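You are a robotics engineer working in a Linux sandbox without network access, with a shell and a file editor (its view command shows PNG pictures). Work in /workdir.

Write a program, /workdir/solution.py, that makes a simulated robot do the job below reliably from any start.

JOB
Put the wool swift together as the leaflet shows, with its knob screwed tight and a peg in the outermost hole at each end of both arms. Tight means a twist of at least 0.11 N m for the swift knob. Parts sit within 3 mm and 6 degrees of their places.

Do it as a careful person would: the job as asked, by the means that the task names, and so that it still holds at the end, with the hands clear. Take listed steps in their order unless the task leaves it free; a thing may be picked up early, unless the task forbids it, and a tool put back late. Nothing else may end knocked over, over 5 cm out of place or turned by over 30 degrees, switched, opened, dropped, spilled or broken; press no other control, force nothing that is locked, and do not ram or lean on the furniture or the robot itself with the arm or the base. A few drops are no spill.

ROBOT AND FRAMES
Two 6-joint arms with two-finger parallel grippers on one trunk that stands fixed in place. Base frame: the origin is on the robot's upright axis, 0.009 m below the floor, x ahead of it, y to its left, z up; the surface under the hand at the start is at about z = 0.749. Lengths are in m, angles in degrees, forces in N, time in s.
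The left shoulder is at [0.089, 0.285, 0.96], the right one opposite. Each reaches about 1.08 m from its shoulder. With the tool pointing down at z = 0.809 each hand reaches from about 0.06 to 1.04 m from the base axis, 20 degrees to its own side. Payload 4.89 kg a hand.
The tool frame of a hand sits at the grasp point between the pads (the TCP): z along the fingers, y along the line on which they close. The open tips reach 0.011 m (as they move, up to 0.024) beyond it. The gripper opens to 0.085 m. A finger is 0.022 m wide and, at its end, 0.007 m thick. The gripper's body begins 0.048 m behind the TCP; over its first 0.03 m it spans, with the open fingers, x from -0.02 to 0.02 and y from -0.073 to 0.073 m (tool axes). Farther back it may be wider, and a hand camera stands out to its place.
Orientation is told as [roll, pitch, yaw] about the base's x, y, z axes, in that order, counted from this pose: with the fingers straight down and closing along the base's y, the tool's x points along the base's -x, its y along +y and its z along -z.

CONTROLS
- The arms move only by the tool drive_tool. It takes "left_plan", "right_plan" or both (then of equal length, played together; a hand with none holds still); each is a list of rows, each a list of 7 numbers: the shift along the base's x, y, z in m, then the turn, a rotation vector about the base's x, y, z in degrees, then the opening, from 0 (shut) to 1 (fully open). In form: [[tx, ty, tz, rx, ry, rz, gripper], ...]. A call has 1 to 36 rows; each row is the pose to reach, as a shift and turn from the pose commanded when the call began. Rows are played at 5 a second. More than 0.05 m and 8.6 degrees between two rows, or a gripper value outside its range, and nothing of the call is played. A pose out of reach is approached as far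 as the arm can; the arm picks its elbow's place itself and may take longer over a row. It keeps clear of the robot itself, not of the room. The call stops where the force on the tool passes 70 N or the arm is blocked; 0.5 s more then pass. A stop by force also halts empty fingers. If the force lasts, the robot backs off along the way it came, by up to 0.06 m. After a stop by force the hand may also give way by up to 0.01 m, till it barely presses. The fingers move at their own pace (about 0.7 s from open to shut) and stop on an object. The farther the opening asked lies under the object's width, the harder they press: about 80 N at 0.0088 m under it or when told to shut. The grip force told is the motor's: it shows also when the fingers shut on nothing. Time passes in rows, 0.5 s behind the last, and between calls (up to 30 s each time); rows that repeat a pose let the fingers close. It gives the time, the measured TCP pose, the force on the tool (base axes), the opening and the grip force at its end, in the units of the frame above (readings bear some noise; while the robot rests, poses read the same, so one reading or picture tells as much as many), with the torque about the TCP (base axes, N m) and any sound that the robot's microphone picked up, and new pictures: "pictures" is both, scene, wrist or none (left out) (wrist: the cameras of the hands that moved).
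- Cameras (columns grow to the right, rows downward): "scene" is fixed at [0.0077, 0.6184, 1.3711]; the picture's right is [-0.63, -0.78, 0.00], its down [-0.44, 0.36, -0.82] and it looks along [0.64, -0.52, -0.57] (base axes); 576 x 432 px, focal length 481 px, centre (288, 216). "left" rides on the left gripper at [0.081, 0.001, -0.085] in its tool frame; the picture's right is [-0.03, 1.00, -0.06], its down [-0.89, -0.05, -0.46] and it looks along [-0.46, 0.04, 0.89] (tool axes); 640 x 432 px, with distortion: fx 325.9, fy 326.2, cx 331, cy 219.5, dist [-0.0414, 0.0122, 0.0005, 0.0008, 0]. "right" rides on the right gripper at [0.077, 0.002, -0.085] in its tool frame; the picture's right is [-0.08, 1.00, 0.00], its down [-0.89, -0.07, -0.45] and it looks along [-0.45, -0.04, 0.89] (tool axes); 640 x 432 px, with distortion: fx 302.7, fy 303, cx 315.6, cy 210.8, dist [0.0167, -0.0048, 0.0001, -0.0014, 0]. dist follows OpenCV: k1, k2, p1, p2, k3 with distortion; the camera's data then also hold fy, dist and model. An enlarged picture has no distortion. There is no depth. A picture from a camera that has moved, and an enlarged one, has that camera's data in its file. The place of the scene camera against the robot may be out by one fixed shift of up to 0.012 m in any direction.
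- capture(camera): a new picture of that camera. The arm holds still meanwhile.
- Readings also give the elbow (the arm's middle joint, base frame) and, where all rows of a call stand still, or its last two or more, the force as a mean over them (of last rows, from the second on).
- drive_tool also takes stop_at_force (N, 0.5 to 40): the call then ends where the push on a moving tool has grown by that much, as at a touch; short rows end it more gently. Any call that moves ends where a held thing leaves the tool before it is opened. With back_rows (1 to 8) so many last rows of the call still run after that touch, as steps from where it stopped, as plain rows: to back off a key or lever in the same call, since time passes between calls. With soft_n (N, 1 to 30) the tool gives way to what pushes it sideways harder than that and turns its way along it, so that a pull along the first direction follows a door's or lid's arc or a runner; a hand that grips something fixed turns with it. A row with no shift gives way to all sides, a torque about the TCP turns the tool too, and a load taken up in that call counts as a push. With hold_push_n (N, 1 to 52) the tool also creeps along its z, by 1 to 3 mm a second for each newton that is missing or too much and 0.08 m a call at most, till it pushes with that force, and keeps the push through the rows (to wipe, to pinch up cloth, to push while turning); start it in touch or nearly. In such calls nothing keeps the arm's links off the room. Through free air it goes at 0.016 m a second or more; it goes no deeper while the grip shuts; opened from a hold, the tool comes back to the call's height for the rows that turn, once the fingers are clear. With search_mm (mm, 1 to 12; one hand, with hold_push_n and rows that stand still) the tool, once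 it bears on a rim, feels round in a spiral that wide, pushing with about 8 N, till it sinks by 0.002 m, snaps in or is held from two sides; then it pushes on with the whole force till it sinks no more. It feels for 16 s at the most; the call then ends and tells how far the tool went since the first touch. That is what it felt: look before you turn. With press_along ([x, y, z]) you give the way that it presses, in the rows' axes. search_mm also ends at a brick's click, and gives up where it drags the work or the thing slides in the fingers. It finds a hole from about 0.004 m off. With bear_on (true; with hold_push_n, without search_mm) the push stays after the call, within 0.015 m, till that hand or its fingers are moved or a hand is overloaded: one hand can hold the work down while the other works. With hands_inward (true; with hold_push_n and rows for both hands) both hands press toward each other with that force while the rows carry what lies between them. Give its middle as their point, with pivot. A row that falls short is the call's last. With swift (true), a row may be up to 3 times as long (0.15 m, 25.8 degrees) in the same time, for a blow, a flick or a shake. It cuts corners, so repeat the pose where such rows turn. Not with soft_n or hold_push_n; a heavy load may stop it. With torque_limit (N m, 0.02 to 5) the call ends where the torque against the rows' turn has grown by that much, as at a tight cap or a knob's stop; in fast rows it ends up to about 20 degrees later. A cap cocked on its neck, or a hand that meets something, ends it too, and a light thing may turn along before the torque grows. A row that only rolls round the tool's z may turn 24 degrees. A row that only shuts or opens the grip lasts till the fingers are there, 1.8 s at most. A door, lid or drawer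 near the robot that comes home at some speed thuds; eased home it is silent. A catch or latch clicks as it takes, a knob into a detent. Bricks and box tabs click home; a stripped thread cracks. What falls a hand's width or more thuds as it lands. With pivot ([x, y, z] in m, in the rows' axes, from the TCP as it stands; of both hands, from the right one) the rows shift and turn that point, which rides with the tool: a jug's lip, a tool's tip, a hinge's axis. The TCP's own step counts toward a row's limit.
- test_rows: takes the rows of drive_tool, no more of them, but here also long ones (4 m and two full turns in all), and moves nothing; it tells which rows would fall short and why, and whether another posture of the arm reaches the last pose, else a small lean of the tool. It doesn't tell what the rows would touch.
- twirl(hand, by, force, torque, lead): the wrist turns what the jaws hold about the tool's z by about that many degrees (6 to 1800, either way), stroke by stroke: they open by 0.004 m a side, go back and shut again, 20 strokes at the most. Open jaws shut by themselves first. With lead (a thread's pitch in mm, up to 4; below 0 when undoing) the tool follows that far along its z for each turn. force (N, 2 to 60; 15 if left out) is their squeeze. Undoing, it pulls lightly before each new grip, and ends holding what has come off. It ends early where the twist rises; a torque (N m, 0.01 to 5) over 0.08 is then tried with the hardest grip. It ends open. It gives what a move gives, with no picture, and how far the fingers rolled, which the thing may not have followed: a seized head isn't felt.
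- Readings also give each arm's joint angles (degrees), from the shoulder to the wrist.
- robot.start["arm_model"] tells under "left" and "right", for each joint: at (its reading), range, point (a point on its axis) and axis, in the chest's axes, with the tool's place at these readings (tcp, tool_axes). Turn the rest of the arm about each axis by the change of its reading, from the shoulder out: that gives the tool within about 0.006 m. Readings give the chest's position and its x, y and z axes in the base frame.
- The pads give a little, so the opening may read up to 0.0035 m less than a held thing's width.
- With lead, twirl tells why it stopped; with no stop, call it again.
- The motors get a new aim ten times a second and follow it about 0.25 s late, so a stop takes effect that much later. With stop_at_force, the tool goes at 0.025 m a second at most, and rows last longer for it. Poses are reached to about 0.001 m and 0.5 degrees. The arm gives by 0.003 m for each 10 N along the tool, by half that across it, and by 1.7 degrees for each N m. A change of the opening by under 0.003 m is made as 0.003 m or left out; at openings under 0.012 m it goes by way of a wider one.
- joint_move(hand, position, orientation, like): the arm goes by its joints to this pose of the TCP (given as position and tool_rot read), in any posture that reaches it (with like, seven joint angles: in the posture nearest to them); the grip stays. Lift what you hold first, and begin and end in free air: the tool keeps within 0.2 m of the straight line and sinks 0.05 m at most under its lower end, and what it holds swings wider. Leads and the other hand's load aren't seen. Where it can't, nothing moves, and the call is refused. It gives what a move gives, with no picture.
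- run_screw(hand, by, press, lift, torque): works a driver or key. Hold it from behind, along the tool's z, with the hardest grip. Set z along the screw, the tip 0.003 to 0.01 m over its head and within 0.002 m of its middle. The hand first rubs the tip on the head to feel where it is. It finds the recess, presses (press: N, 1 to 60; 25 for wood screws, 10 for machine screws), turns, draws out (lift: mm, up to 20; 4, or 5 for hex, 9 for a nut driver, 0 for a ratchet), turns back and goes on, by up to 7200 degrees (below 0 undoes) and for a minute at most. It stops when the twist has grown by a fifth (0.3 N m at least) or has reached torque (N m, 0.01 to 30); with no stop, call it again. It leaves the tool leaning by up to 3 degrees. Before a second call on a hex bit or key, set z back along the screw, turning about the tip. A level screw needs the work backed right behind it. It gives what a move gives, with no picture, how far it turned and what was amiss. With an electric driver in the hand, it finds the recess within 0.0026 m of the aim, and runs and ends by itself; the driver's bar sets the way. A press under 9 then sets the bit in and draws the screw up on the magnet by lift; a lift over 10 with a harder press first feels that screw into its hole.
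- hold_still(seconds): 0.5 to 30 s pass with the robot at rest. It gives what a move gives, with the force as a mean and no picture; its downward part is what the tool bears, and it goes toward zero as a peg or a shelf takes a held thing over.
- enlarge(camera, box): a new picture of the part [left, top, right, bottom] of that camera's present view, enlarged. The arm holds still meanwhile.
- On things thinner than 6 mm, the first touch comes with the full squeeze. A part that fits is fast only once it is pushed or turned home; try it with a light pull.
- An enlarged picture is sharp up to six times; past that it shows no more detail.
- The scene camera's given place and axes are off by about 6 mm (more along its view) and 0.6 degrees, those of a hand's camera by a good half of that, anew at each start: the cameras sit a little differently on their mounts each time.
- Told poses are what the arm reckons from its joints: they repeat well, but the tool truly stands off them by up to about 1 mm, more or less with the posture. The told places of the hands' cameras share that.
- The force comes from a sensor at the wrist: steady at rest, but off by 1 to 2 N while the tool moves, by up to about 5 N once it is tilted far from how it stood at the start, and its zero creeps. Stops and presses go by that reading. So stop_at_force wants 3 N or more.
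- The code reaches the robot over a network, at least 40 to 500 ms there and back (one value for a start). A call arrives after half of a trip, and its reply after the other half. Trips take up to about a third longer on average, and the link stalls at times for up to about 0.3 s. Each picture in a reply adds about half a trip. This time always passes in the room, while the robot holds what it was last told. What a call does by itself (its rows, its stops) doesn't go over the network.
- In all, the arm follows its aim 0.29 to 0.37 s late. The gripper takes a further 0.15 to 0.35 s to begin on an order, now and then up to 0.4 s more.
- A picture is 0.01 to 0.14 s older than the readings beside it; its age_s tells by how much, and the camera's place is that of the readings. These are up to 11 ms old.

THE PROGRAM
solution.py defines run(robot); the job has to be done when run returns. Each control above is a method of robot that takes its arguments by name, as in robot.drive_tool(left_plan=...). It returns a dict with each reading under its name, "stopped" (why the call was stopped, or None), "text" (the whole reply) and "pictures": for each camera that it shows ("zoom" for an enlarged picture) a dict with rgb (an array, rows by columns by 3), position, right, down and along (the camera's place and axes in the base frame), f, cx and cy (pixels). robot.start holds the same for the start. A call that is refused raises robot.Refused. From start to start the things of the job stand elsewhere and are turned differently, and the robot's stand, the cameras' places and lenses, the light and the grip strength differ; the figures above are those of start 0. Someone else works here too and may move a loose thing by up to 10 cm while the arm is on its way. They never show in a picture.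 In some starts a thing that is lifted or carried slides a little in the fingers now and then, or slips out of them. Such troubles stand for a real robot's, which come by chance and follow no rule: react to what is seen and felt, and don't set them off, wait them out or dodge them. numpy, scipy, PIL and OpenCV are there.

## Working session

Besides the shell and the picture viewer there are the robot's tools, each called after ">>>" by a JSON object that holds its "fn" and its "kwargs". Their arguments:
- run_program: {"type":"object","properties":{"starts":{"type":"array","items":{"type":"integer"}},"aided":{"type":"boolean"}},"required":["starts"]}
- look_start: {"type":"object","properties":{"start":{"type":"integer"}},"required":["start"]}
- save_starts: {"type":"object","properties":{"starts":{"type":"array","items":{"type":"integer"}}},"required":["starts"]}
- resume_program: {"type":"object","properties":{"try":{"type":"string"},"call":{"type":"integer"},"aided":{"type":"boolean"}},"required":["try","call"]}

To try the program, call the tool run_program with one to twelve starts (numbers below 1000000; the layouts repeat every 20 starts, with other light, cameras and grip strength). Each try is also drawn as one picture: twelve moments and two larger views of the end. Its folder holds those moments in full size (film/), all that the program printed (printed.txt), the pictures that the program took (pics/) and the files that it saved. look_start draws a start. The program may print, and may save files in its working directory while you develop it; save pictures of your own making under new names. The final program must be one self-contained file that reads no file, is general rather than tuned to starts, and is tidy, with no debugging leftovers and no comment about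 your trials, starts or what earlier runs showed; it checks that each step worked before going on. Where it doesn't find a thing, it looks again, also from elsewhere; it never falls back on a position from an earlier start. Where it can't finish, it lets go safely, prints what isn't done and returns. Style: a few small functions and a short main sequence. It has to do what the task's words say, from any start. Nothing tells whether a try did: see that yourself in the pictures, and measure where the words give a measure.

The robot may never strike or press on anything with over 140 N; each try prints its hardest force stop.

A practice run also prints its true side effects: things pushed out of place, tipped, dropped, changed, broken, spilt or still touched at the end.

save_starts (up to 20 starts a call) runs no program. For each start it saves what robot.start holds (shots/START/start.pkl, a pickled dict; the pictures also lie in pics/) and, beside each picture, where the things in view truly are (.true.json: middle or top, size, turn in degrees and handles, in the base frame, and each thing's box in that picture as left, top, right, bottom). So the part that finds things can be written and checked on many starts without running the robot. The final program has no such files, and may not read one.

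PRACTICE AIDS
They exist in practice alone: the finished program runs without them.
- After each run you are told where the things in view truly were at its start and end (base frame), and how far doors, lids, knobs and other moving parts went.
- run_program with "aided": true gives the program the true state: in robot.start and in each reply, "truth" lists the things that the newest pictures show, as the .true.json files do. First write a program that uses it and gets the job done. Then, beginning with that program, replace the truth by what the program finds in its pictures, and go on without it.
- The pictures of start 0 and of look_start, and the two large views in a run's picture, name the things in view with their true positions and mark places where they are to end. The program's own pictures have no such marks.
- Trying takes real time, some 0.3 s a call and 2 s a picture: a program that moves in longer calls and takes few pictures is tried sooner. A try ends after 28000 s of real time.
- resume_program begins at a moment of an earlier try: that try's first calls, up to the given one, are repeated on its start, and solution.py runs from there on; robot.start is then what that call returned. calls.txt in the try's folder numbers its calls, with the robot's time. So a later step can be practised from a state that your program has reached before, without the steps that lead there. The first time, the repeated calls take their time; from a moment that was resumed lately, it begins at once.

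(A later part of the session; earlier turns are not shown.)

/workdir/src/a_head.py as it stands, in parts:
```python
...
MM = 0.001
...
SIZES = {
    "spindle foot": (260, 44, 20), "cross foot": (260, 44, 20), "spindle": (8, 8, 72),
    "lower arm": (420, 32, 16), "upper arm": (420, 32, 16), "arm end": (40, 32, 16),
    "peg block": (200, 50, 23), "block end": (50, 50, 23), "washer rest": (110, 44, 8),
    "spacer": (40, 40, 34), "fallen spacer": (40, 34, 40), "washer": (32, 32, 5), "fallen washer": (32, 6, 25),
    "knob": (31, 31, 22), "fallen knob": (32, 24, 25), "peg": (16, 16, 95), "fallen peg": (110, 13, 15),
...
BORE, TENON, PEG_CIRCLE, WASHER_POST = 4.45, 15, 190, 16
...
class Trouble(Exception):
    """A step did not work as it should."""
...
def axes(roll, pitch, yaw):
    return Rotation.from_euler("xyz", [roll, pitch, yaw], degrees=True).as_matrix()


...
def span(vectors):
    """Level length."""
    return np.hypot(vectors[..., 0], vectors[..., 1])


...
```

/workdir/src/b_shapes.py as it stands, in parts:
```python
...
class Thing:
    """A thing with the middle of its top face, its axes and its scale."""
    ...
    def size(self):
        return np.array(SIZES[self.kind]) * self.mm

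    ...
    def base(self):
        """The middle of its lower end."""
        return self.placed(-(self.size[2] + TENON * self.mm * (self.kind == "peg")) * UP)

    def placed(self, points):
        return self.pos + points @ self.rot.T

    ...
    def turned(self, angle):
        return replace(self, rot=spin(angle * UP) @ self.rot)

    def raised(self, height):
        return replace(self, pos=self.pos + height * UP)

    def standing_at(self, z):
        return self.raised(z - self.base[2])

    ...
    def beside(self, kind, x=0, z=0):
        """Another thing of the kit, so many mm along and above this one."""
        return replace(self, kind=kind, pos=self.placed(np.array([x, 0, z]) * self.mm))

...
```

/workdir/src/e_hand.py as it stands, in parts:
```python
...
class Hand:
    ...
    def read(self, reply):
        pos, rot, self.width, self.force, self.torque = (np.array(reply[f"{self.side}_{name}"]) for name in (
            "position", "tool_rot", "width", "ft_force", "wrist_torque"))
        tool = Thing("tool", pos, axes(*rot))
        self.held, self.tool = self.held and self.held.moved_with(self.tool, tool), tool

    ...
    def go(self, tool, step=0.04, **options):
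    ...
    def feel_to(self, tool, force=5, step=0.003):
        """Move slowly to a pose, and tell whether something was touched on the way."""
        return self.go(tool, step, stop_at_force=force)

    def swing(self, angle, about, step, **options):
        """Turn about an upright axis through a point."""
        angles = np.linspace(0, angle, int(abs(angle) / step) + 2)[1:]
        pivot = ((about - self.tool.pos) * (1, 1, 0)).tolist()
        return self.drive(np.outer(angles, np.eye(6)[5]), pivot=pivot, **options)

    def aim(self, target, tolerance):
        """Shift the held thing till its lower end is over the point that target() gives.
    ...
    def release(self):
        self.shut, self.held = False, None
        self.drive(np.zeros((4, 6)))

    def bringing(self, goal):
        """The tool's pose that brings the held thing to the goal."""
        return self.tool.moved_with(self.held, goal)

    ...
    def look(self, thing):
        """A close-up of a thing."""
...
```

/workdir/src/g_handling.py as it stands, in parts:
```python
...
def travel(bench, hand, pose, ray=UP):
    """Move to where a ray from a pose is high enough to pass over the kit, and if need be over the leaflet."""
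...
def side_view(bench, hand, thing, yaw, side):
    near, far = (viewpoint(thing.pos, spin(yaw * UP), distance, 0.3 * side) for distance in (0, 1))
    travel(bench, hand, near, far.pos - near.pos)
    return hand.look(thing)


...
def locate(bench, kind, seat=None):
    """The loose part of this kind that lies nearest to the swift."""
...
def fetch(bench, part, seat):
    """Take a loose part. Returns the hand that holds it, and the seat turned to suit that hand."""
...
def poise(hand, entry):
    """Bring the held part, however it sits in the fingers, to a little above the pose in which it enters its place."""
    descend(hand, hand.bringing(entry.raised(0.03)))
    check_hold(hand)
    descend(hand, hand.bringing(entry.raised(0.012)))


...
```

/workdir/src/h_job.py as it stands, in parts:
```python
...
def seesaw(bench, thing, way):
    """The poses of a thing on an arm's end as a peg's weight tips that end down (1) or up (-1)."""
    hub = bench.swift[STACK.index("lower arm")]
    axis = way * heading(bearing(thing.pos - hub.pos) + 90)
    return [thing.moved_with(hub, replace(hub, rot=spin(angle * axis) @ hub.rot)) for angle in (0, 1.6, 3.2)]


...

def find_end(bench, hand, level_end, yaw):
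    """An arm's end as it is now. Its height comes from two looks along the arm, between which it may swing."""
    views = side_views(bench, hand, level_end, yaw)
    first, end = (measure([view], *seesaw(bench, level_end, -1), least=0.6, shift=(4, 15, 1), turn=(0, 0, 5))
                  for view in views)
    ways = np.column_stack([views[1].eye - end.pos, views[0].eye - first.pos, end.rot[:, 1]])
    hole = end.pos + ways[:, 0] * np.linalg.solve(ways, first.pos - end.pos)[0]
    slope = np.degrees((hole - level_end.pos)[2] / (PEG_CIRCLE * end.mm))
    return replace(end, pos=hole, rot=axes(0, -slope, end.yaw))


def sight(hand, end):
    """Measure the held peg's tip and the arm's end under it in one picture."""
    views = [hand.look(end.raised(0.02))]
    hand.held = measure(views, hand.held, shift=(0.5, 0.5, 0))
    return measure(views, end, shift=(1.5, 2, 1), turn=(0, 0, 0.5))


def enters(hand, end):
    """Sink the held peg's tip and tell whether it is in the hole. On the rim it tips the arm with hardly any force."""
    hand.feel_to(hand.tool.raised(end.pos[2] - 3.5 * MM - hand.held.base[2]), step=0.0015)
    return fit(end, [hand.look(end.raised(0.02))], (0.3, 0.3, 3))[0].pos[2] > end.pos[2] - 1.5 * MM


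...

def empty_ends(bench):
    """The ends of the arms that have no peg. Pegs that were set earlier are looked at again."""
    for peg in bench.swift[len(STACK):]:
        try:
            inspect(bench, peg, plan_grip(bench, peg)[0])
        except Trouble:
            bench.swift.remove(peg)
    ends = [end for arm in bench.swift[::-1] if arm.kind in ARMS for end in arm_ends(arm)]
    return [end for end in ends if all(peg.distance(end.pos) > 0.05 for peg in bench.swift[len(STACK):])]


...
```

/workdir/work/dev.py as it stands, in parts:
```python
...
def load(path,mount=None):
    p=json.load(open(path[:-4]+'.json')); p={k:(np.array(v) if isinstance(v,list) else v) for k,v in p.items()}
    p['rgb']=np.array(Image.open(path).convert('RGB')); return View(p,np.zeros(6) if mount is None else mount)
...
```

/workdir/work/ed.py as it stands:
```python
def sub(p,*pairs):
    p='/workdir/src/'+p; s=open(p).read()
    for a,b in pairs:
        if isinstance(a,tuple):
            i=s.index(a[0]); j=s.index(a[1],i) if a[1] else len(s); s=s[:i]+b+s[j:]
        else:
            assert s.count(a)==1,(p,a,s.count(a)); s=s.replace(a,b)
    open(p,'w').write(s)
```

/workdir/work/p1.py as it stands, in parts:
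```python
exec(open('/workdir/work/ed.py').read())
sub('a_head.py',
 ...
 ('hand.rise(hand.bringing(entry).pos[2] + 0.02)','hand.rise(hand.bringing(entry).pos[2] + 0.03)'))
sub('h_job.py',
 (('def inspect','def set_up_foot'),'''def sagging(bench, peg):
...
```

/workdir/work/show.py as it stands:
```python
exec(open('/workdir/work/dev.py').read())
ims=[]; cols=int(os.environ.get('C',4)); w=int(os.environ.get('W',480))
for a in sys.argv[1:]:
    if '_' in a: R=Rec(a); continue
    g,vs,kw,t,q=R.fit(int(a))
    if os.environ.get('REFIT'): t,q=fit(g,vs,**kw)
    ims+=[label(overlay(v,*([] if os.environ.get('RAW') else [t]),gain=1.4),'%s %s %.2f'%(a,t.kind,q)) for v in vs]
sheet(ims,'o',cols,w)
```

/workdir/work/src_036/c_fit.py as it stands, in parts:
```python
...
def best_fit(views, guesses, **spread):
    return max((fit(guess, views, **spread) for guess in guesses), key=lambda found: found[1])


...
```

View /workdir/work/o.png

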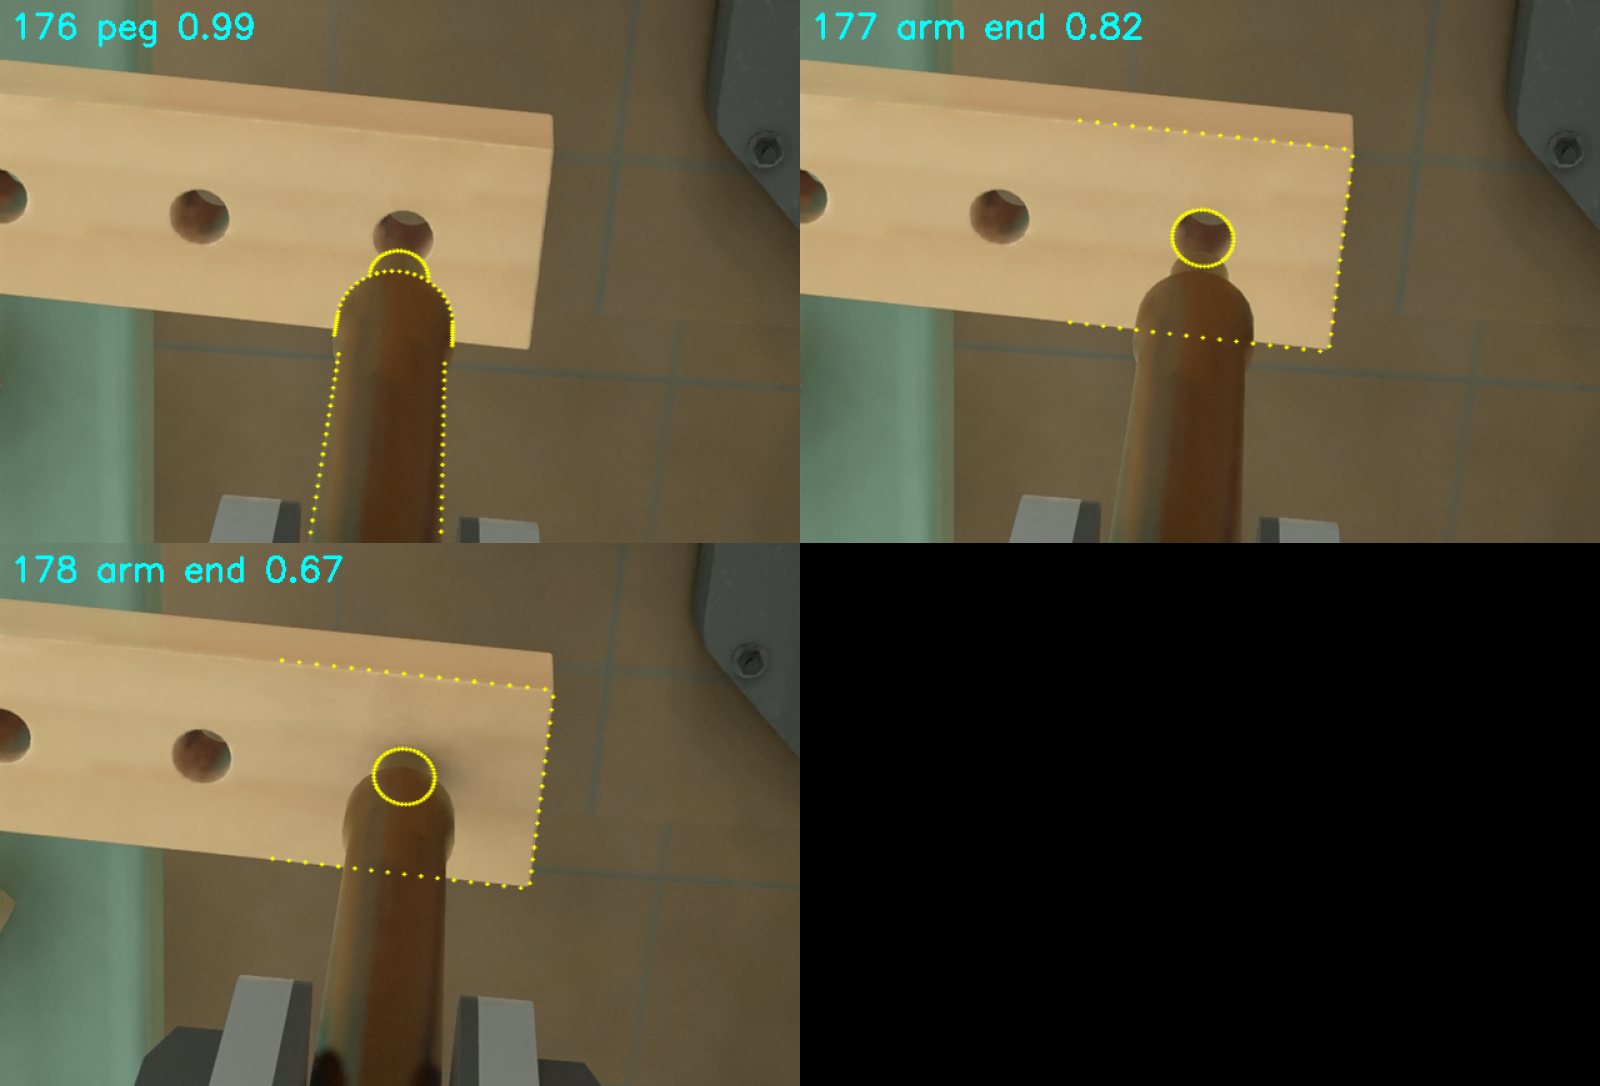

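```bash
cd /workdir && cat > work/enters.py <<'E'
exec(open('/workdir/work/dev.py').read())
for run in sorted(sum((glob.glob('/workdir/runs/%s_*'%a) for a in sys.argv[1:]),[])):
    try: F=pickle.load(open(run+'/rec.pkl','rb'))['fits']
    except Exception: continue
    out=[]; n=0
    for i,(g,vs,kw,t,q,who) in enumerate(F):
        if who=='measure' and g[0]=='peg' and kw.get('shift')==(0.5,0.5,0): n+=1
        if who=='enters':
            G,T=Thing(*g),Thing(*t); dz=(T.pos[2]-G.pos[2])*1000
            out.append('%s#%d t%.1f n%d dz%.1f'%('**' if dz<-1.5 else '',i,G.tilt,n,dz)); n=0
    print(run[14:],' | '.join(out))
E
python work/enters.py 036 037 038 040
```

```text
036_start46 #135 t0.0 n0 dz0.4 | #154 t0.0 n0 dz0.0 | #179 t0.0 n0 dz-0.3 | #200 t0.0 n0 dz0.3
036_start5001 #137 t0.0 n0 dz0.0 | #160 t0.0 n0 dz-0.4 | #185 t0.0 n0 dz-0.4
036_start5002 #129 t0.0 n0 dz0.3 | #152 t0.0 n0 dz0.1 | #169 t0.0 n0 dz0.3
036_start5003 #113 t0.0 n0 dz0.2 | #138 t0.0 n0 dz0.1 | #159 t0.0 n0 dz0.4 | #178 t0.0 n0 dz0.2
036_start5005 #116 t0.0 n0 dz0.2 | #141 t0.0 n0 dz-1.1 | #190 t0.0 n0 dz0.2 | #209 t0.0 n0 dz-0.1
036_start5009 #120 t0.0 n0 dz-0.2 | #147 t0.0 n0 dz-0.1 | #166 t0.0 n0 dz0.1 | #199 t0.0 n0 dz0.3
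036_start5011 #120 t0.0 n0 dz0.0 | #159 t0.0 n0 dz0.7 | #176 t0.0 n0 dz0.5 | **#194 t0.0 n0 dz-4.5 | **#231 t0.0 n0 dz-4.2 | **#296 t0.0 n0 dz-4.2 | #319 t0.0 n0 dz0.7
036_start5012 #116 t0.0 n0 dz0.3 | #143 t0.0 n0 dz1.2 | #160 t0.0 n0 dz0.0
036_start5024 #131 t0.0 n0 dz-0.4 | **#160 t0.0 n0 dz-8.7 | **#177 t0.0 n0 dz-8.5 | **#194 t0.0 n0 dz-8.0 | **#207 t0.0 n0 dz-7.9 | **#224 t0.0 n0 dz-8.0 | **#239 t0.0 n0 dz-8.0
036_start5036 #114 t0.0 n0 dz-1.1 | #135 t0.0 n0 dz-0.5 | #154 t0.0 n0 dz0.4 | **#249 t0.0 n0 dz-4.2 | #314 t0.0 n0 dz-0.0 | #364 t0.0 n0 dz0.1
036_start5058 
036_start5074 #113 t0.0 n0 dz-0.5 | #130 t0.0 n0 dz-0.2 | #155 t0.0 n0 dz-0.1 | #180 t0.0 n0 dz1.1
040_start5001 #130 t0.2 n0 dz-0.7 | #155 t0.1 n0 dz0.2 | #188 t0.1 n0 dz0.2 | #209 t0.3 n0 dz-0.7
040_start5002 #149 t0.1 n0 dz-0.2
040_start5012 #126 t0.2 n0 dz-0.0 | #153 t0.3 n0 dz-0.0 | #174 t0.1 n0 dz0.5 | #199 t0.3 n0 dz-0.3
040_start5013 #126 t0.1 n0 dz0.2 | #153 t0.1 n0 dz-0.2 | #182 t0.2 n0 dz-0.1
040_start5014 #109 t0.4 n0 dz-0.2 | #156 t0.2 n0 dz1.6 | #205 t0.1 n0 dz-0.3
040_start5015 
040_start5016 #124 t0.2 n0 dz-0.3 | #145 t0.1 n0 dz-0.4 | #172 t0.1 n0 dz-0.3 | #201 t0.1 n0 dz0.1
040_start5019 #134 t0.3 n0 dz-0.1 | **#165 t4.1 n0 dz-2.6 | #178 t4.1 n0 dz-0.7 | #229 t0.3 n0 dz-0.0 | #275 t0.6 n0 dz-0.1
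040_start5020 #115 t0.2 n0 dz0.3 | #138 t0.4 n0 dz-0.5 | #165 t0.0 n0 dz0.7
040_start5024 #145 t0.3 n0 dz0.3 | #170 t3.0 n0 dz-0.0 | #199 t0.1 n0 dz0.2 | #226 t0.3 n0 dz-0.1
040_start5036 #150 t0.3 n0 dz-0.1 | #175 t0.3 n0 dz0.2 | #196 t0.0 n0 dz-0.6
040_start5058 #142 t0.0 n0 dz-0.2 | #241 t0.0 n0 dz-0.2 | #292 t0.4 n0 dz0.2
```

```bash
cd /workdir && cp -r src work/src_040 && python - <<'E'
exec(open('work/ed.py').read())
sub('h_job.py',
(('def find_end(','def sight('),'''def find_end(bench, hand, level_end, yaw):
    """An arm's end as it is now. Its height comes from two clear looks along the arm, between which it may swing."""
    looks = []
    for side in (-1, 1, 2, -2):
        view = side_view(bench, hand, level_end, yaw, side)
        end, support = best_fit([view], seesaw(bench, level_end, -1), shift=(4, 15, 1), turn=(0, 0, 5))
        if support > 0.6 and all(span(view.eye - eye) > 0.05 for eye, _ in looks):
            looks.append((view.eye, end.pos))
        if len(looks) == 2:
            ways = np.column_stack([eye - hole for eye, hole in looks] + [end.rot[:, 1]])
            hole = end.pos + ways[:, 1] * np.linalg.solve(ways, looks[0][1] - end.pos)[1]
            slope = np.degrees((hole - level_end.pos)[2] / (PEG_CIRCLE * end.mm))
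            return replace(end, pos=hole, rot=axes(0, -slope, end.yaw))
    raise Trouble("an arm's end was not seen where it should be")


'''),
(('def enters(','def empty_ends('),'''def enters(hand, end, depth):
    """Sink the held peg's tip and tell whether it is in the hole. On the rim it tips the arm with hardly any force."""
    hand.feel_to(hand.tool.raised(end.pos[2] - depth - hand.held.base[2]), step=0.0015)
    seen, _ = best_fit([hand.look(end.raised(0.02))], (end, end.raised(-depth)), shift=(0.3, 0.3, 3))
    return seen.pos[2] > end.pos[2] - 0.45 * depth


def set_peg(bench, level_end):
    """Stand a peg in the outermost hole at this end of an arm, which the peg opposite may have raised."""
    seat = level_end.beside("peg", z=SIZES["peg"][2]).turned(90)
    hand, seat = fetch(bench, locate(bench, "peg", seat), seat)
    bench.swift.append(seat)
    for across in (0, 0, 0.4, -0.4, 0.8, -0.8):
        end = find_end(bench, hand, level_end, seat.yaw)
        seat.pos = np.array([*end.pos[:2], min(end.pos[2], level_end.pos[2] + 2 * MM) + seat.size[2]])
        travel(bench, hand, hand.bringing(seat))
        poise(hand, seat.standing_at(end.pos[2]))
        end = sight(hand, end)
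        hand.aim(lambda: sight(hand, end).placed(np.array([0, across * MM, 0])), 0.3 * MM)
        if enters(hand, end, 3.5 * MM) and enters(hand, end, 9 * MM):
            hand.feel_to(hand.tool.raised(seat.pos[2] + MM - hand.held.pos[2]), step=0.0015)
            hand.release()
            return
        hand.go(hand.tool.raised(0.02), 0.002)
    raise Trouble("a peg did not go into its hole")


'''))
E
for s in 5002 5058; do echo "--- $s"; grep -n "TROUBLE in \(set_peg\|add_part\)\|SOUND\|== \(set_peg\|take_fallen\|tip_over\|put_in_block\)" runs/040_start$s/log.txt | cut -c1-110; done
```

```text
--- 5002
592:== set_peg arm end call 404
614:   SOUND thud, thud
616:!! TROUBLE in set_peg the peg slipped out of the fingers
643:== set_peg arm end call 445
669:== take_fallen right peg 0 call 465
676:== tip_over right 90 call 470
698:== take_fallen right peg 35 call 480
704:== put_in_block right call 484
806:== set_peg arm end call 540
821:== take_fallen right peg 0 call 545
835:!! TROUBLE in set_peg the fingers did not close on the peg
864:== set_peg arm end call 586
892:== take_fallen right peg 0 call 608
903:!! TROUBLE in set_peg the fingers did not close on the peg
932:== set_peg arm end call 648
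960:== take_fallen right peg 0 call 670
971:!! TROUBLE in set_peg the fingers did not close on the peg
1000:== set_peg arm end call 710
1027:== take_fallen right peg 0 call 731
1038:!! TROUBLE in set_peg the fingers did not close on the peg
1067:== set_peg arm end call 771
1094:== take_fallen right peg 0 call 792
1105:!! TROUBLE in set_peg the fingers did not close on the peg
1134:== set_peg arm end call 832
1161:== take_fallen right peg 0 call 853
1172:!! TROUBLE in set_peg the fingers did not close on the peg
1201:== set_peg arm end call 893
1228:== take_fallen right peg 0 call 914
1239:!! TROUBLE in set_peg the fingers did not close on the peg
--- 5058
562:!! TROUBLE in add_part the knob was not seen where it should be
733:== set_peg arm end call 520
753:!! TROUBLE in set_peg the peg slipped out of the fingers
776:== set_peg arm end call 561
841:== set_peg arm end call 599
860:== take_fallen right peg 0 call 609
869:!! TROUBLE in set_peg the right hand met something on its way down
899:== set_peg arm end call 646
926:== take_fallen right peg 0 call 667
936:== tip_over right 90 call 673
960:== take_fallen right peg 35 call 684
967:== put_in_block right call 689
973:!! TROUBLE in set_peg the peg slipped out of the fingers
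1002:== set_peg arm end call 724
1029:== take_fallen right peg 0 call 745
1036:== tip_over right 90 call 750
1058:== take_fallen right peg 35 call 760
1065:== put_in_block right call 765
1111:!! TROUBLE in set_peg the fingers did not close on the peg
1139:== set_peg arm end call 826
1229:== set_peg arm end call 874
1254:== take_fallen right peg 0 call 892
1261:== tip_over right 90 call 897
1283:== take_fallen right peg 35 call 907
1289:== put_in_block right call 912
1331:!! TROUBLE in set_peg the fingers did not close on the peg
1368:== set_peg arm end call 977
1430:== set_peg arm end call 1010
1455:== take_fallen right peg 0 call 1028
1463:== tip_over right 90 call 1034
1487:== take_fallen right peg 35 call 1045
1494:== put_in_block right call 1050
1542:!! TROUBLE in set_peg the fingers did not close on the peg
```

```bash
cd /workdir && sed -n '818,835p;889,903p' runs/040_start5002/log.txt | cut -c1-165; echo; sed -n '857,869p;957,973p;1092,1111p' runs/040_start5058/log.txt | cut -c1-185
```

```text
  FIT 155 peg n=2 q=0.41 [0.8788 0.0897 0.7527] d [-1.8  2.   4.2] r [-4.8  1.3 -0. ] yaw 100.7 s 1.073
  FIT 156 peg n=2 q=0.74 [ 0.9015 -0.0285  0.7569] d [ 0.  0. -0.] r [-0.  0. -0.] yaw 99.5 s 1.073
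== stand_up right peg call 545
== take_fallen right peg 0 call 545
 546 1260.9 r n=4 [0.7701 0.0556 1.0411] [0.2, -0.3, 20.4] w33.6 F [-1.1  1.  -1.1] Tz -0.05  
 547 1264.3 r n=12 [ 0.8227 -0.0342  1.0409] [-0.2, 0.2, 98.3] w33.3 F [-0.6  0.4 -1.1] Tz -0.04  
 548 1272.5 r n=36 [ 0.8694 -0.0108  0.8709] [-0.1, 0.2, 98.7] w33.6 F [-0.9  0.7 -0.4] Tz -0.01 {'stop_at_force': 5} 
      TRUTH swift peg [0.893, 0.03, 0.755] -169.0 89 [0.743, 0.767]
 549 1277.3 r n=19 [ 0.8794 -0.0053  0.7868] [-0.3, 0.2, 98.7] w33.6 F [-0.6  0.8  2.4] Tz 0.0 {'stop_at_force': 5} 
      TRUTH swift peg [0.891, 0.029, 0.756] -167.0 89 [0.744, 0.767]
 550 1278.9 r n=9 [ 0.8789 -0.0053  0.7868] [-0.3, 0.1, 98.7] w33.6 F [-0.5  1.8  1.1] Tz -0.02 {'stop_at_force': 5} stopped in row 3 (right hand): the force on the 
      TRUTH swift peg [0.892, 0.029, 0.756] -168.0 89 [0.744, 0.767]
 551 1280.3 r n=2 [ 0.8781 -0.0057  0.7908] [0.2, 0.0, 98.7] w33.6 F [-0.4  0.8 -1.1] Tz -0.03  
 552 1282.7 r n=4 [ 0.8781 -0.0057  0.7908] [0.2, 0.0, 98.7] w0.0 F [-0.6  0.8 -1. ] Tz -0.03  
!! TROUBLE in take_fallen the fingers did not close on the peg
!! TROUBLE in stand_up the fingers did not close on the peg
!! TROUBLE in locate the fingers did not close on the peg
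!! TROUBLE in set_peg the fingers did not close on the peg
  FIT 169 peg n=2 q=0.38 [0.8774 0.0867 0.7521] d [-3.1 -0.9  1.7] r [-0.   9.6  0. ] yaw 98.7 s 1.073
  FIT 170 peg n=2 q=0.76 [ 0.9018 -0.0285  0.7558] d [-0.  -0.1 -0. ] r [ 0. -0. -0.] yaw 99.5 s 1.073
== stand_up right peg call 608
== take_fallen right peg 0 call 608
 609 1385.7 r n=12 [ 0.823  -0.0343  1.0413] [0.1, 0.0, 100.2] w32.9 F [-0.9  1.  -0.5] Tz -0.04  
 610 1393.9 r n=36 [ 0.8688 -0.0106  0.871 ] [0.2, 0.0, 99.6] w32.9 F [-0.7  0.9 -0.6] Tz -0.03 {'stop_at_force': 5} 
      TRUTH swift peg [0.892, 0.029, 0.756] -168.0 89 [0.743, 0.768]
 611 1398.7 r n=19 [ 0.8791 -0.0052  0.787 ] [0.0, 0.1, 99.7] w32.9 F [-1.6  1.   2.8] Tz 0.0 {'stop_at_force': 5} 
 612 1400.4 r n=9 [ 0.8794 -0.005   0.7868] [-0.4, 0.1, 99.6] w32.9 F [-1.4  1.1 -0.1] Tz -0.03 {'stop_at_force': 5} stopped in row 4 (right hand): the force on the 
 613 1401.8 r n=2 [ 0.8775 -0.0063  0.7901] [0.2, 0.1, 99.6] w32.9 F [-1.   1.5 -0.9] Tz -0.03  
 614 1404.2 r n=4 [ 0.8774 -0.0063  0.7901] [0.2, 0.1, 99.6] w0.0 F [-1.1  1.1 -1. ] Tz -0.02  
!! TROUBLE in take_fallen the fingers did not close on the peg
!! TROUBLE in stand_up the fingers did not close on the peg
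!! TROUBLE in locate the fingers did not close on the peg
!! TROUBLE in set_peg the fingers did not close on the peg

  FIT 149 peg n=2 q=0.37 [ 0.8816 -0.1469  0.7503] d [-5.   2.9 -1. ] r [-0.2  8.2  0. ] yaw 136.1 s 1.063
  FIT 150 peg n=2 q=0.86 [ 0.9661 -0.2281  0.7552] d [-0. -0.  0.] r [0. 0. 0.] yaw 136.2 s 1.063
== stand_up right peg call 609
== take_fallen right peg 0 call 609
 610 1328.8 r n=19 [ 0.891  -0.2189  1.0412] [0.2, -0.2, 136.6] w32.6 F [ 0.9  0.3 -0.2] Tz -0.02  
 611 1337.0 r n=36 [ 0.9266 -0.2095  0.8668] [-0.2, 0.0, 136.6] w32.6 F [ 1.  -0.6  0.5] Tz 0.01 {'stop_at_force': 5} 
      TRUTH swift peg [0.923, -0.189, 0.755] 44.0 89 [0.743, 0.767]
      TRUTH swift peg [0.912, -0.234, 0.762] 3.0 80 [0.741, 0.784]
 612 1341.1 r n=18 [ 0.9415 -0.206   0.7966] [-0.1, -0.1, 136.6] w32.6 F [0.7 0.  2.1] Tz -0.01 {'stop_at_force': 5} stopped in row 17 (right hand): the force on the tool changed by as 
!! TROUBLE in take_fallen the right hand met something on its way down
!! TROUBLE in stand_up the right hand met something on its way down
!! TROUBLE in locate the right hand met something on its way down
!! TROUBLE in set_peg the right hand met something on its way down
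  FIT 169 peg n=2 q=0.55 [ 0.5217 -0.5545  0.752 ] d [-2.5 -1.7  3. ] r [ 1.1  9.6 -0. ] yaw -121.1 s 1.063
  FIT 170 peg n=2 q=0.44 [ 0.5798 -0.4518  0.753 ] d [-1.7  0.7  1.6] r [-0.4  9.9 -0. ] yaw 61.0 s 1.063
  FIT 171 peg n=2 q=0.84 [ 0.5214 -0.5529  0.7552] d [-0. -0.  0.] r [ 0. -0.  0.] yaw 59.9 s 1.063
== take_fallen right peg 35 call 684
 685 1500.7 r n=14 [ 0.5324 -0.5331  0.9722] [-0.3, -35.2, 60.5] w33.6 F [ 1.9  1.1 -0.9] Tz 0.1  
 686 1508.8 r n=36 [ 0.5328 -0.5331  0.7957] [-0.3, -35.2, 60.5] w33.6 F [1.8 0.6 0.8] Tz 0.11 {'stop_at_force': 5} 
 687 1510.3 r n=3 [ 0.5329 -0.5335  0.7868] [-0.3, -35.2, 60.5] w33.6 F [1.4 1.  0.1] Tz 0.06 {'stop_at_force': 5} 
 688 1512.3 r n=5 [ 0.5332 -0.5334  0.7749] [0.1, -34.8, 60.3] w33.6 F [1.9 0.5 0.1] Tz 0.12 {'stop_at_force': 5} 
      TRUTH swift peg [0.551, -0.502, 0.755] 154.0 89 [0.744, 0.767]
 689 1514.6 r n=4 [ 0.5332 -0.5334  0.775 ] [0.1, -34.8, 60.3] w14.1 F [1.8 0.5 0.2] Tz 0.12  
== put_in_block right call 689
      TRUTH swift peg [0.555, -0.497, 0.756] 154.0 89 [0.744, 0.768]
 690 1516.4 r n=13 [ 0.5328 -0.5335  0.8738] [0.0, -34.7, 60.3] w0.0 F [ 1.5  0.7 -0.6] Tz 0.08  stopped in row 5 (right hand): the held thing left the tool; the commanded pose is now t
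!! TROUBLE in put_in_block the peg slipped out of the fingers
!! TROUBLE in stand_up the peg slipped out of the fingers
!! TROUBLE in locate the peg slipped out of the fingers
!! TROUBLE in set_peg the peg slipped out of the fingers
      TRUTH swift peg [0.827, -0.215, 0.842] 110.0 0 [0.784, 0.9]
 778 1717.9 r n=4 [ 0.8288 -0.2347  0.8788] [-0.3, 54.1, -85.0] w14.1 F [ 3.3  1.8 -0.6] Tz 0.4  
 779 1719.0 r n=1 [ 0.829  -0.2345  0.879 ] [-0.3, 54.1, -85.0] w14.1 F [ 3.4  1.7 -0.6] Tz 0.42  
      TRUTH swift peg [0.827, -0.214, 0.814] 110.0 0 [0.756, 0.872]
 780 1722.2 r n=12 [ 0.8287 -0.2343  0.8509] [-0.3, 54.2, -85.0] w14.1 F [3.1 1.6 1.7] Tz 0.35 {'stop_at_force': 5} stopped in row 12 (right hand): the force on the tool changed by as m
 781 1724.5 r n=4 [ 0.8287 -0.2343  0.851 ] [-0.3, 54.1, -85.0] w33.6 F [2.8 1.7 1.1] Tz 0.35  
 782 1727.3 r n=9 [ 0.8291 -0.2343  1.0408] [-0.2, 54.1, -85.0] w33.6 F [ 3.8  1.9 -0.4] Tz 0.45  
 783 1729.2 r n=20 [ 0.8366 -0.2304  1.0407] [0.1, 47.5, -63.1] w33.6 F [ 4.2  2.  -0.2] Tz 0.47  
 784 1730.3 r n=7 [ 0.8357 -0.2308  1.0398] [0.7, 47.5, -62.1] w33.6 F [3.7 1.6 0.1] Tz 0.4  
 786 1731.9 r n=23 [ 0.8341 -0.2303  1.0388] [0.7, 47.5, -61.6] w33.6 F [ 4.2  0.8 -0.2] Tz 0.43  
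  FIT 198 peg n=2 q=0.92 [ 0.8271 -0.2142  0.8728] d [-0.5  0.1 -0. ] r [0. 0. 0.] yaw -84.9 s 1.063
== fetch peg peg call 787
 788 1733.7 r n=23 [ 0.8321 -0.2299  1.0388] [0.7, 47.0, -60.7] w33.6 F [3.4 1.4 0.3] Tz 0.38  
 789 1734.8 r n=28 [ 0.8315 -0.2303  1.0376] [1.3, 46.4, -59.2] w33.6 F [4.4 0.9 0. ] Tz 0.43 {'stop_at_force': 5} 
  FIT 199 peg n=1 q=0.93 [ 0.8269 -0.2139  0.8728] d [0.3 0.1 0. ] r [0. 0. 0.] yaw 95.1 s 1.063
 791 1736.5 r n=36 [ 0.8303 -0.2299  1.0354] [1.3, 46.4, -58.7] w33.6 F [4.2 0.7 0.1] Tz 0.4 {'stop_at_force': 5} 
 792 1737.7 r n=1 [ 0.8303 -0.2299  1.0356] [1.3, 46.4, -58.7] w33.6 F [4.1 0.6 0. ] Tz 0.38 {'stop_at_force': 5} 
 793 1739.8 r n=4 [ 0.8301 -0.23    1.0355] [1.5, 46.4, -58.4] w0.0 F [3.9 0.6 0.1] Tz 0.37  
!! TROUBLE in fetch the fingers did not close on the peg
!! TROUBLE in set_peg the fingers did not close on the peg
```

```bash
cd /workdir && sed -n '1065,1080p;1111,1120p' runs/040_start5058/log.txt | grep -v TRUTH | cut -c1-165; sed -n '1308,1331p;1520,1542p' runs/040_start5058/log.txt | grep -v "TRUTH\|FIT" | cut -c1-120;  C=2 W=640 python work/show.py 040_start5002 156 040_start5058 150
```

```text
== put_in_block right call 765
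 766 1689.1 r n=13 [ 0.7371 -0.6112  1.0545] [0.2, -34.7, 74.7] w14.1 F [ 2.5  1.1 -0.5] Tz 0.16  
 767 1692.4 r n=12 [ 0.8053 -0.3272  1.0532] [0.1, -0.2, 5.7] w14.1 F [ 2.1 -0.7 -0.3] Tz 0.01  
 769 1695.2 r n=7 [ 0.7845 -0.1074  1.0542] [-0.1, -0.2, 5.2] w14.1 F [ 1.2 -0.1  0.3] Tz -0.01  
  FIT 193 block end n=2 q=0.95 [ 0.827  -0.2147  0.7718] d [-0.3 -1.8  0.6] r [0.  0.  0.1] yaw 95.1 s 1.063
== set_down right peg call 770
== put right peg 0.7717961362750063 call 770
 771 1697.5 r n=4 [ 0.7849 -0.1074  1.1227] [-0.3, 0.3, 5.2] w14.1 F [ 1.6 -0.6 -0.9] Tz 0.0  
 772 1699.1 r n=16 [ 0.79   -0.1246  1.1226] [0.0, 7.3, -6.9] w14.1 F [ 0.8  0.4 -0.4] Tz 0.01  
!! TROUBLE in set_peg the fingers did not close on the peg
== let_go call 793
 794 1741.5 l n=4 [0.42   0.5999 1.0797] [0.0, 0.4, 0.1] w49.9 F [-0.8 -0.4 -0.3] Tz -0.02  
 795 1743.8 r n=4 [ 0.8301 -0.23    1.0355] [1.5, 46.4, -58.4] w32.6 F [ 3.7  0.5 -0.2] Tz 0.33  
== survey -0.06 call 795
 796 1747.9 r n=15 [ 0.4198 -0.5999  1.0795] [-0.3, -0.2, 0.0] w32.6 F [1.7 0.8 0.2] Tz -0.01  
 797 1750.2 l n=7 [0.4596 0.3898 1.1404] [0.0, 5.9, 0.0] w49.9 F [-1.1  0.4 -0.2] Tz 0.01  
 799 1753.3 l n=9 [0.4602 0.0901 1.1394] [0.0, 5.9, 0.0] w49.9 F [-1.   0.7 -0.1] Tz -0.01  
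 801 1755.7 l n=5 [0.6202 0.0905 1.1402] [0.0, 0.2, 0.1] w49.9 F [-1.7  0.  -0.5] Tz 0.0  
 803 1758.1 l n=5 [0.7597 0.0901 1.1402] [0.3, -13.9, 0.0] w49.9 F [-0.9 -0.2 -0.3] Tz 0.0  
 921 2003.9 r n=5 [ 0.8296 -0.2346  0.8778] [0.2, 54.5, -85.0] w14.1 F [ 3.7  0.8 -0.1] Tz 0.44 {'stop_at_force': 5} 
 922 2005.7 r n=4 [ 0.8291 -0.2334  0.8774] [0.2, 54.5, -85.0] w14.1 F [ 3.7  1.1 -0.9] Tz 0.44  
 923 2007.4 r n=4 [ 0.8296 -0.2342  0.878 ] [0.2, 54.5, -85.0] w14.1 F [ 3.4  0.9 -0.7] Tz 0.4  
 924 2008.5 r n=1 [ 0.8296 -0.2341  0.878 ] [0.2, 54.5, -85.0] w14.1 F [ 3.6  1.3 -0.6] Tz 0.42  
 925 2011.9 r n=13 [ 0.8293 -0.2339  0.8498] [0.2, 54.6, -85.0] w14.1 F [3.3 1.1 1.7] Tz 0.38 {'stop_at_force': 5} stopp
 926 2014.0 r n=4 [ 0.8293 -0.2339  0.8498] [0.2, 54.5, -85.0] w33.6 F [3.1 0.8 0.7] Tz 0.37  
 927 2016.2 r n=6 [ 0.8291 -0.234   0.9711] [0.2, 54.5, -84.9] w33.6 F [3.1 1.4 0. ] Tz 0.36  
 928 2018.1 r n=20 [ 0.8373 -0.2262  0.9714] [0.6, 45.5, -54.9] w33.6 F [ 4.   0.8 -0.7] Tz 0.38  
 929 2019.2 r n=7 [ 0.8355 -0.2258  0.9707] [0.7, 45.5, -54.1] w33.6 F [3.4 0.4 0.6] Tz 0.29  
 931 2020.8 r n=22 [ 0.8344 -0.2252  0.9703] [1.1, 45.0, -52.7] w33.6 F [3.7 0.7 0.3] Tz 0.35  
== fetch peg peg call 932
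 933 2022.6 r n=22 [ 0.8329 -0.2261  0.9703] [1.4, 44.8, -51.8] w33.6 F [3.4 0.7 0.8] Tz 0.29  
 934 2023.7 r n=22 [ 0.8317 -0.2255  0.9695] [1.1, 44.4, -51.4] w33.6 F [4.1 1.1 0. ] Tz 0.37 {'stop_at_force': 5} 
 936 2025.4 r n=23 [ 0.8308 -0.2258  0.968 ] [1.7, 43.9, -49.8] w33.6 F [4.4 0.  0.3] Tz 0.34 {'stop_at_force': 5} 
 937 2027.8 r n=4 [ 0.8304 -0.2258  0.9683] [1.7, 43.9, -49.7] w0.0 F [4.3 0.3 0.4] Tz 0.35  
!! TROUBLE in fetch the fingers did not close on the peg
!! TROUBLE in set_peg the fingers did not close on the peg
1062 2313.1 r n=4 [ 0.8295 -0.2343  0.8779] [0.3, 54.7, -84.5] w14.4 F [ 3.3  1.5 -0.1] Tz 0.4  
1063 2314.8 r n=4 [ 0.8294 -0.2342  0.8774] [0.3, 54.7, -84.5] w14.4 F [ 3.7  1.9 -0.1] Tz 0.42  
1064 2316.5 r n=4 [ 0.829  -0.2339  0.8775] [0.3, 54.7, -84.5] w14.4 F [3.1 1.  0.6] Tz 0.37  
1065 2317.7 r n=1 [ 0.829  -0.2339  0.8775] [0.3, 54.7, -84.5] w14.4 F [3.1 1.1 0.3] Tz 0.37  
1066 2320.9 r n=12 [ 0.8289 -0.2337  0.8497] [0.4, 54.7, -84.5] w14.4 F [3.  1.5 0.8] Tz 0.34 {'stop_at_force': 5} stopp
1067 2323.0 r n=4 [ 0.8288 -0.2338  0.8498] [0.4, 54.7, -84.5] w32.6 F [2.7 1.5 0.5] Tz 0.33  
1068 2325.2 r n=6 [ 0.8287 -0.2339  0.9717] [0.4, 54.7, -84.5] w32.6 F [2.4 0.7 0.2] Tz 0.25  
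1069 2327.1 r n=20 [ 0.8371 -0.2259  0.9707] [0.5, 45.3, -54.7] w32.6 F [3.6 0.3 0. ] Tz 0.3  
1070 2328.2 r n=7 [ 0.8356 -0.2256  0.971 ] [1.2, 45.8, -53.6] w32.6 F [3.8 0.6 0.6] Tz 0.36  
1072 2329.8 r n=22 [ 0.8333 -0.225   0.9704] [1.5, 44.9, -51.8] w32.6 F [4.1 0.8 0.8] Tz 0.38  
== fetch peg peg call 1073
1074 2331.6 r n=22 [ 0.8323 -0.2258  0.9701] [1.2, 44.6, -51.6] w32.6 F [ 3.8 -0.1 -0.1] Tz 0.29  
1075 2332.8 r n=22 [ 0.8311 -0.2253  0.9693] [1.8, 44.5, -50.4] w32.6 F [ 3.4  1.2 -0.5] Tz 0.34 {'stop_at_force': 5} 
1077 2334.4 r n=23 [ 0.8298 -0.2253  0.9679] [1.7, 44.0, -49.5] w32.6 F [ 3.8  0.3 -0.3] Tz 0.29 {'stop_at_force': 5} 
1078 2336.6 r n=4 [ 0.8297 -0.2253  0.9679] [1.7, 44.0, -49.5] w0.0 F [ 3.6  0.3 -0.1] Tz 0.28  
!! TROUBLE in fetch the fingers did not close on the peg
!! TROUBLE in set_peg the fingers did not close on the peg
```

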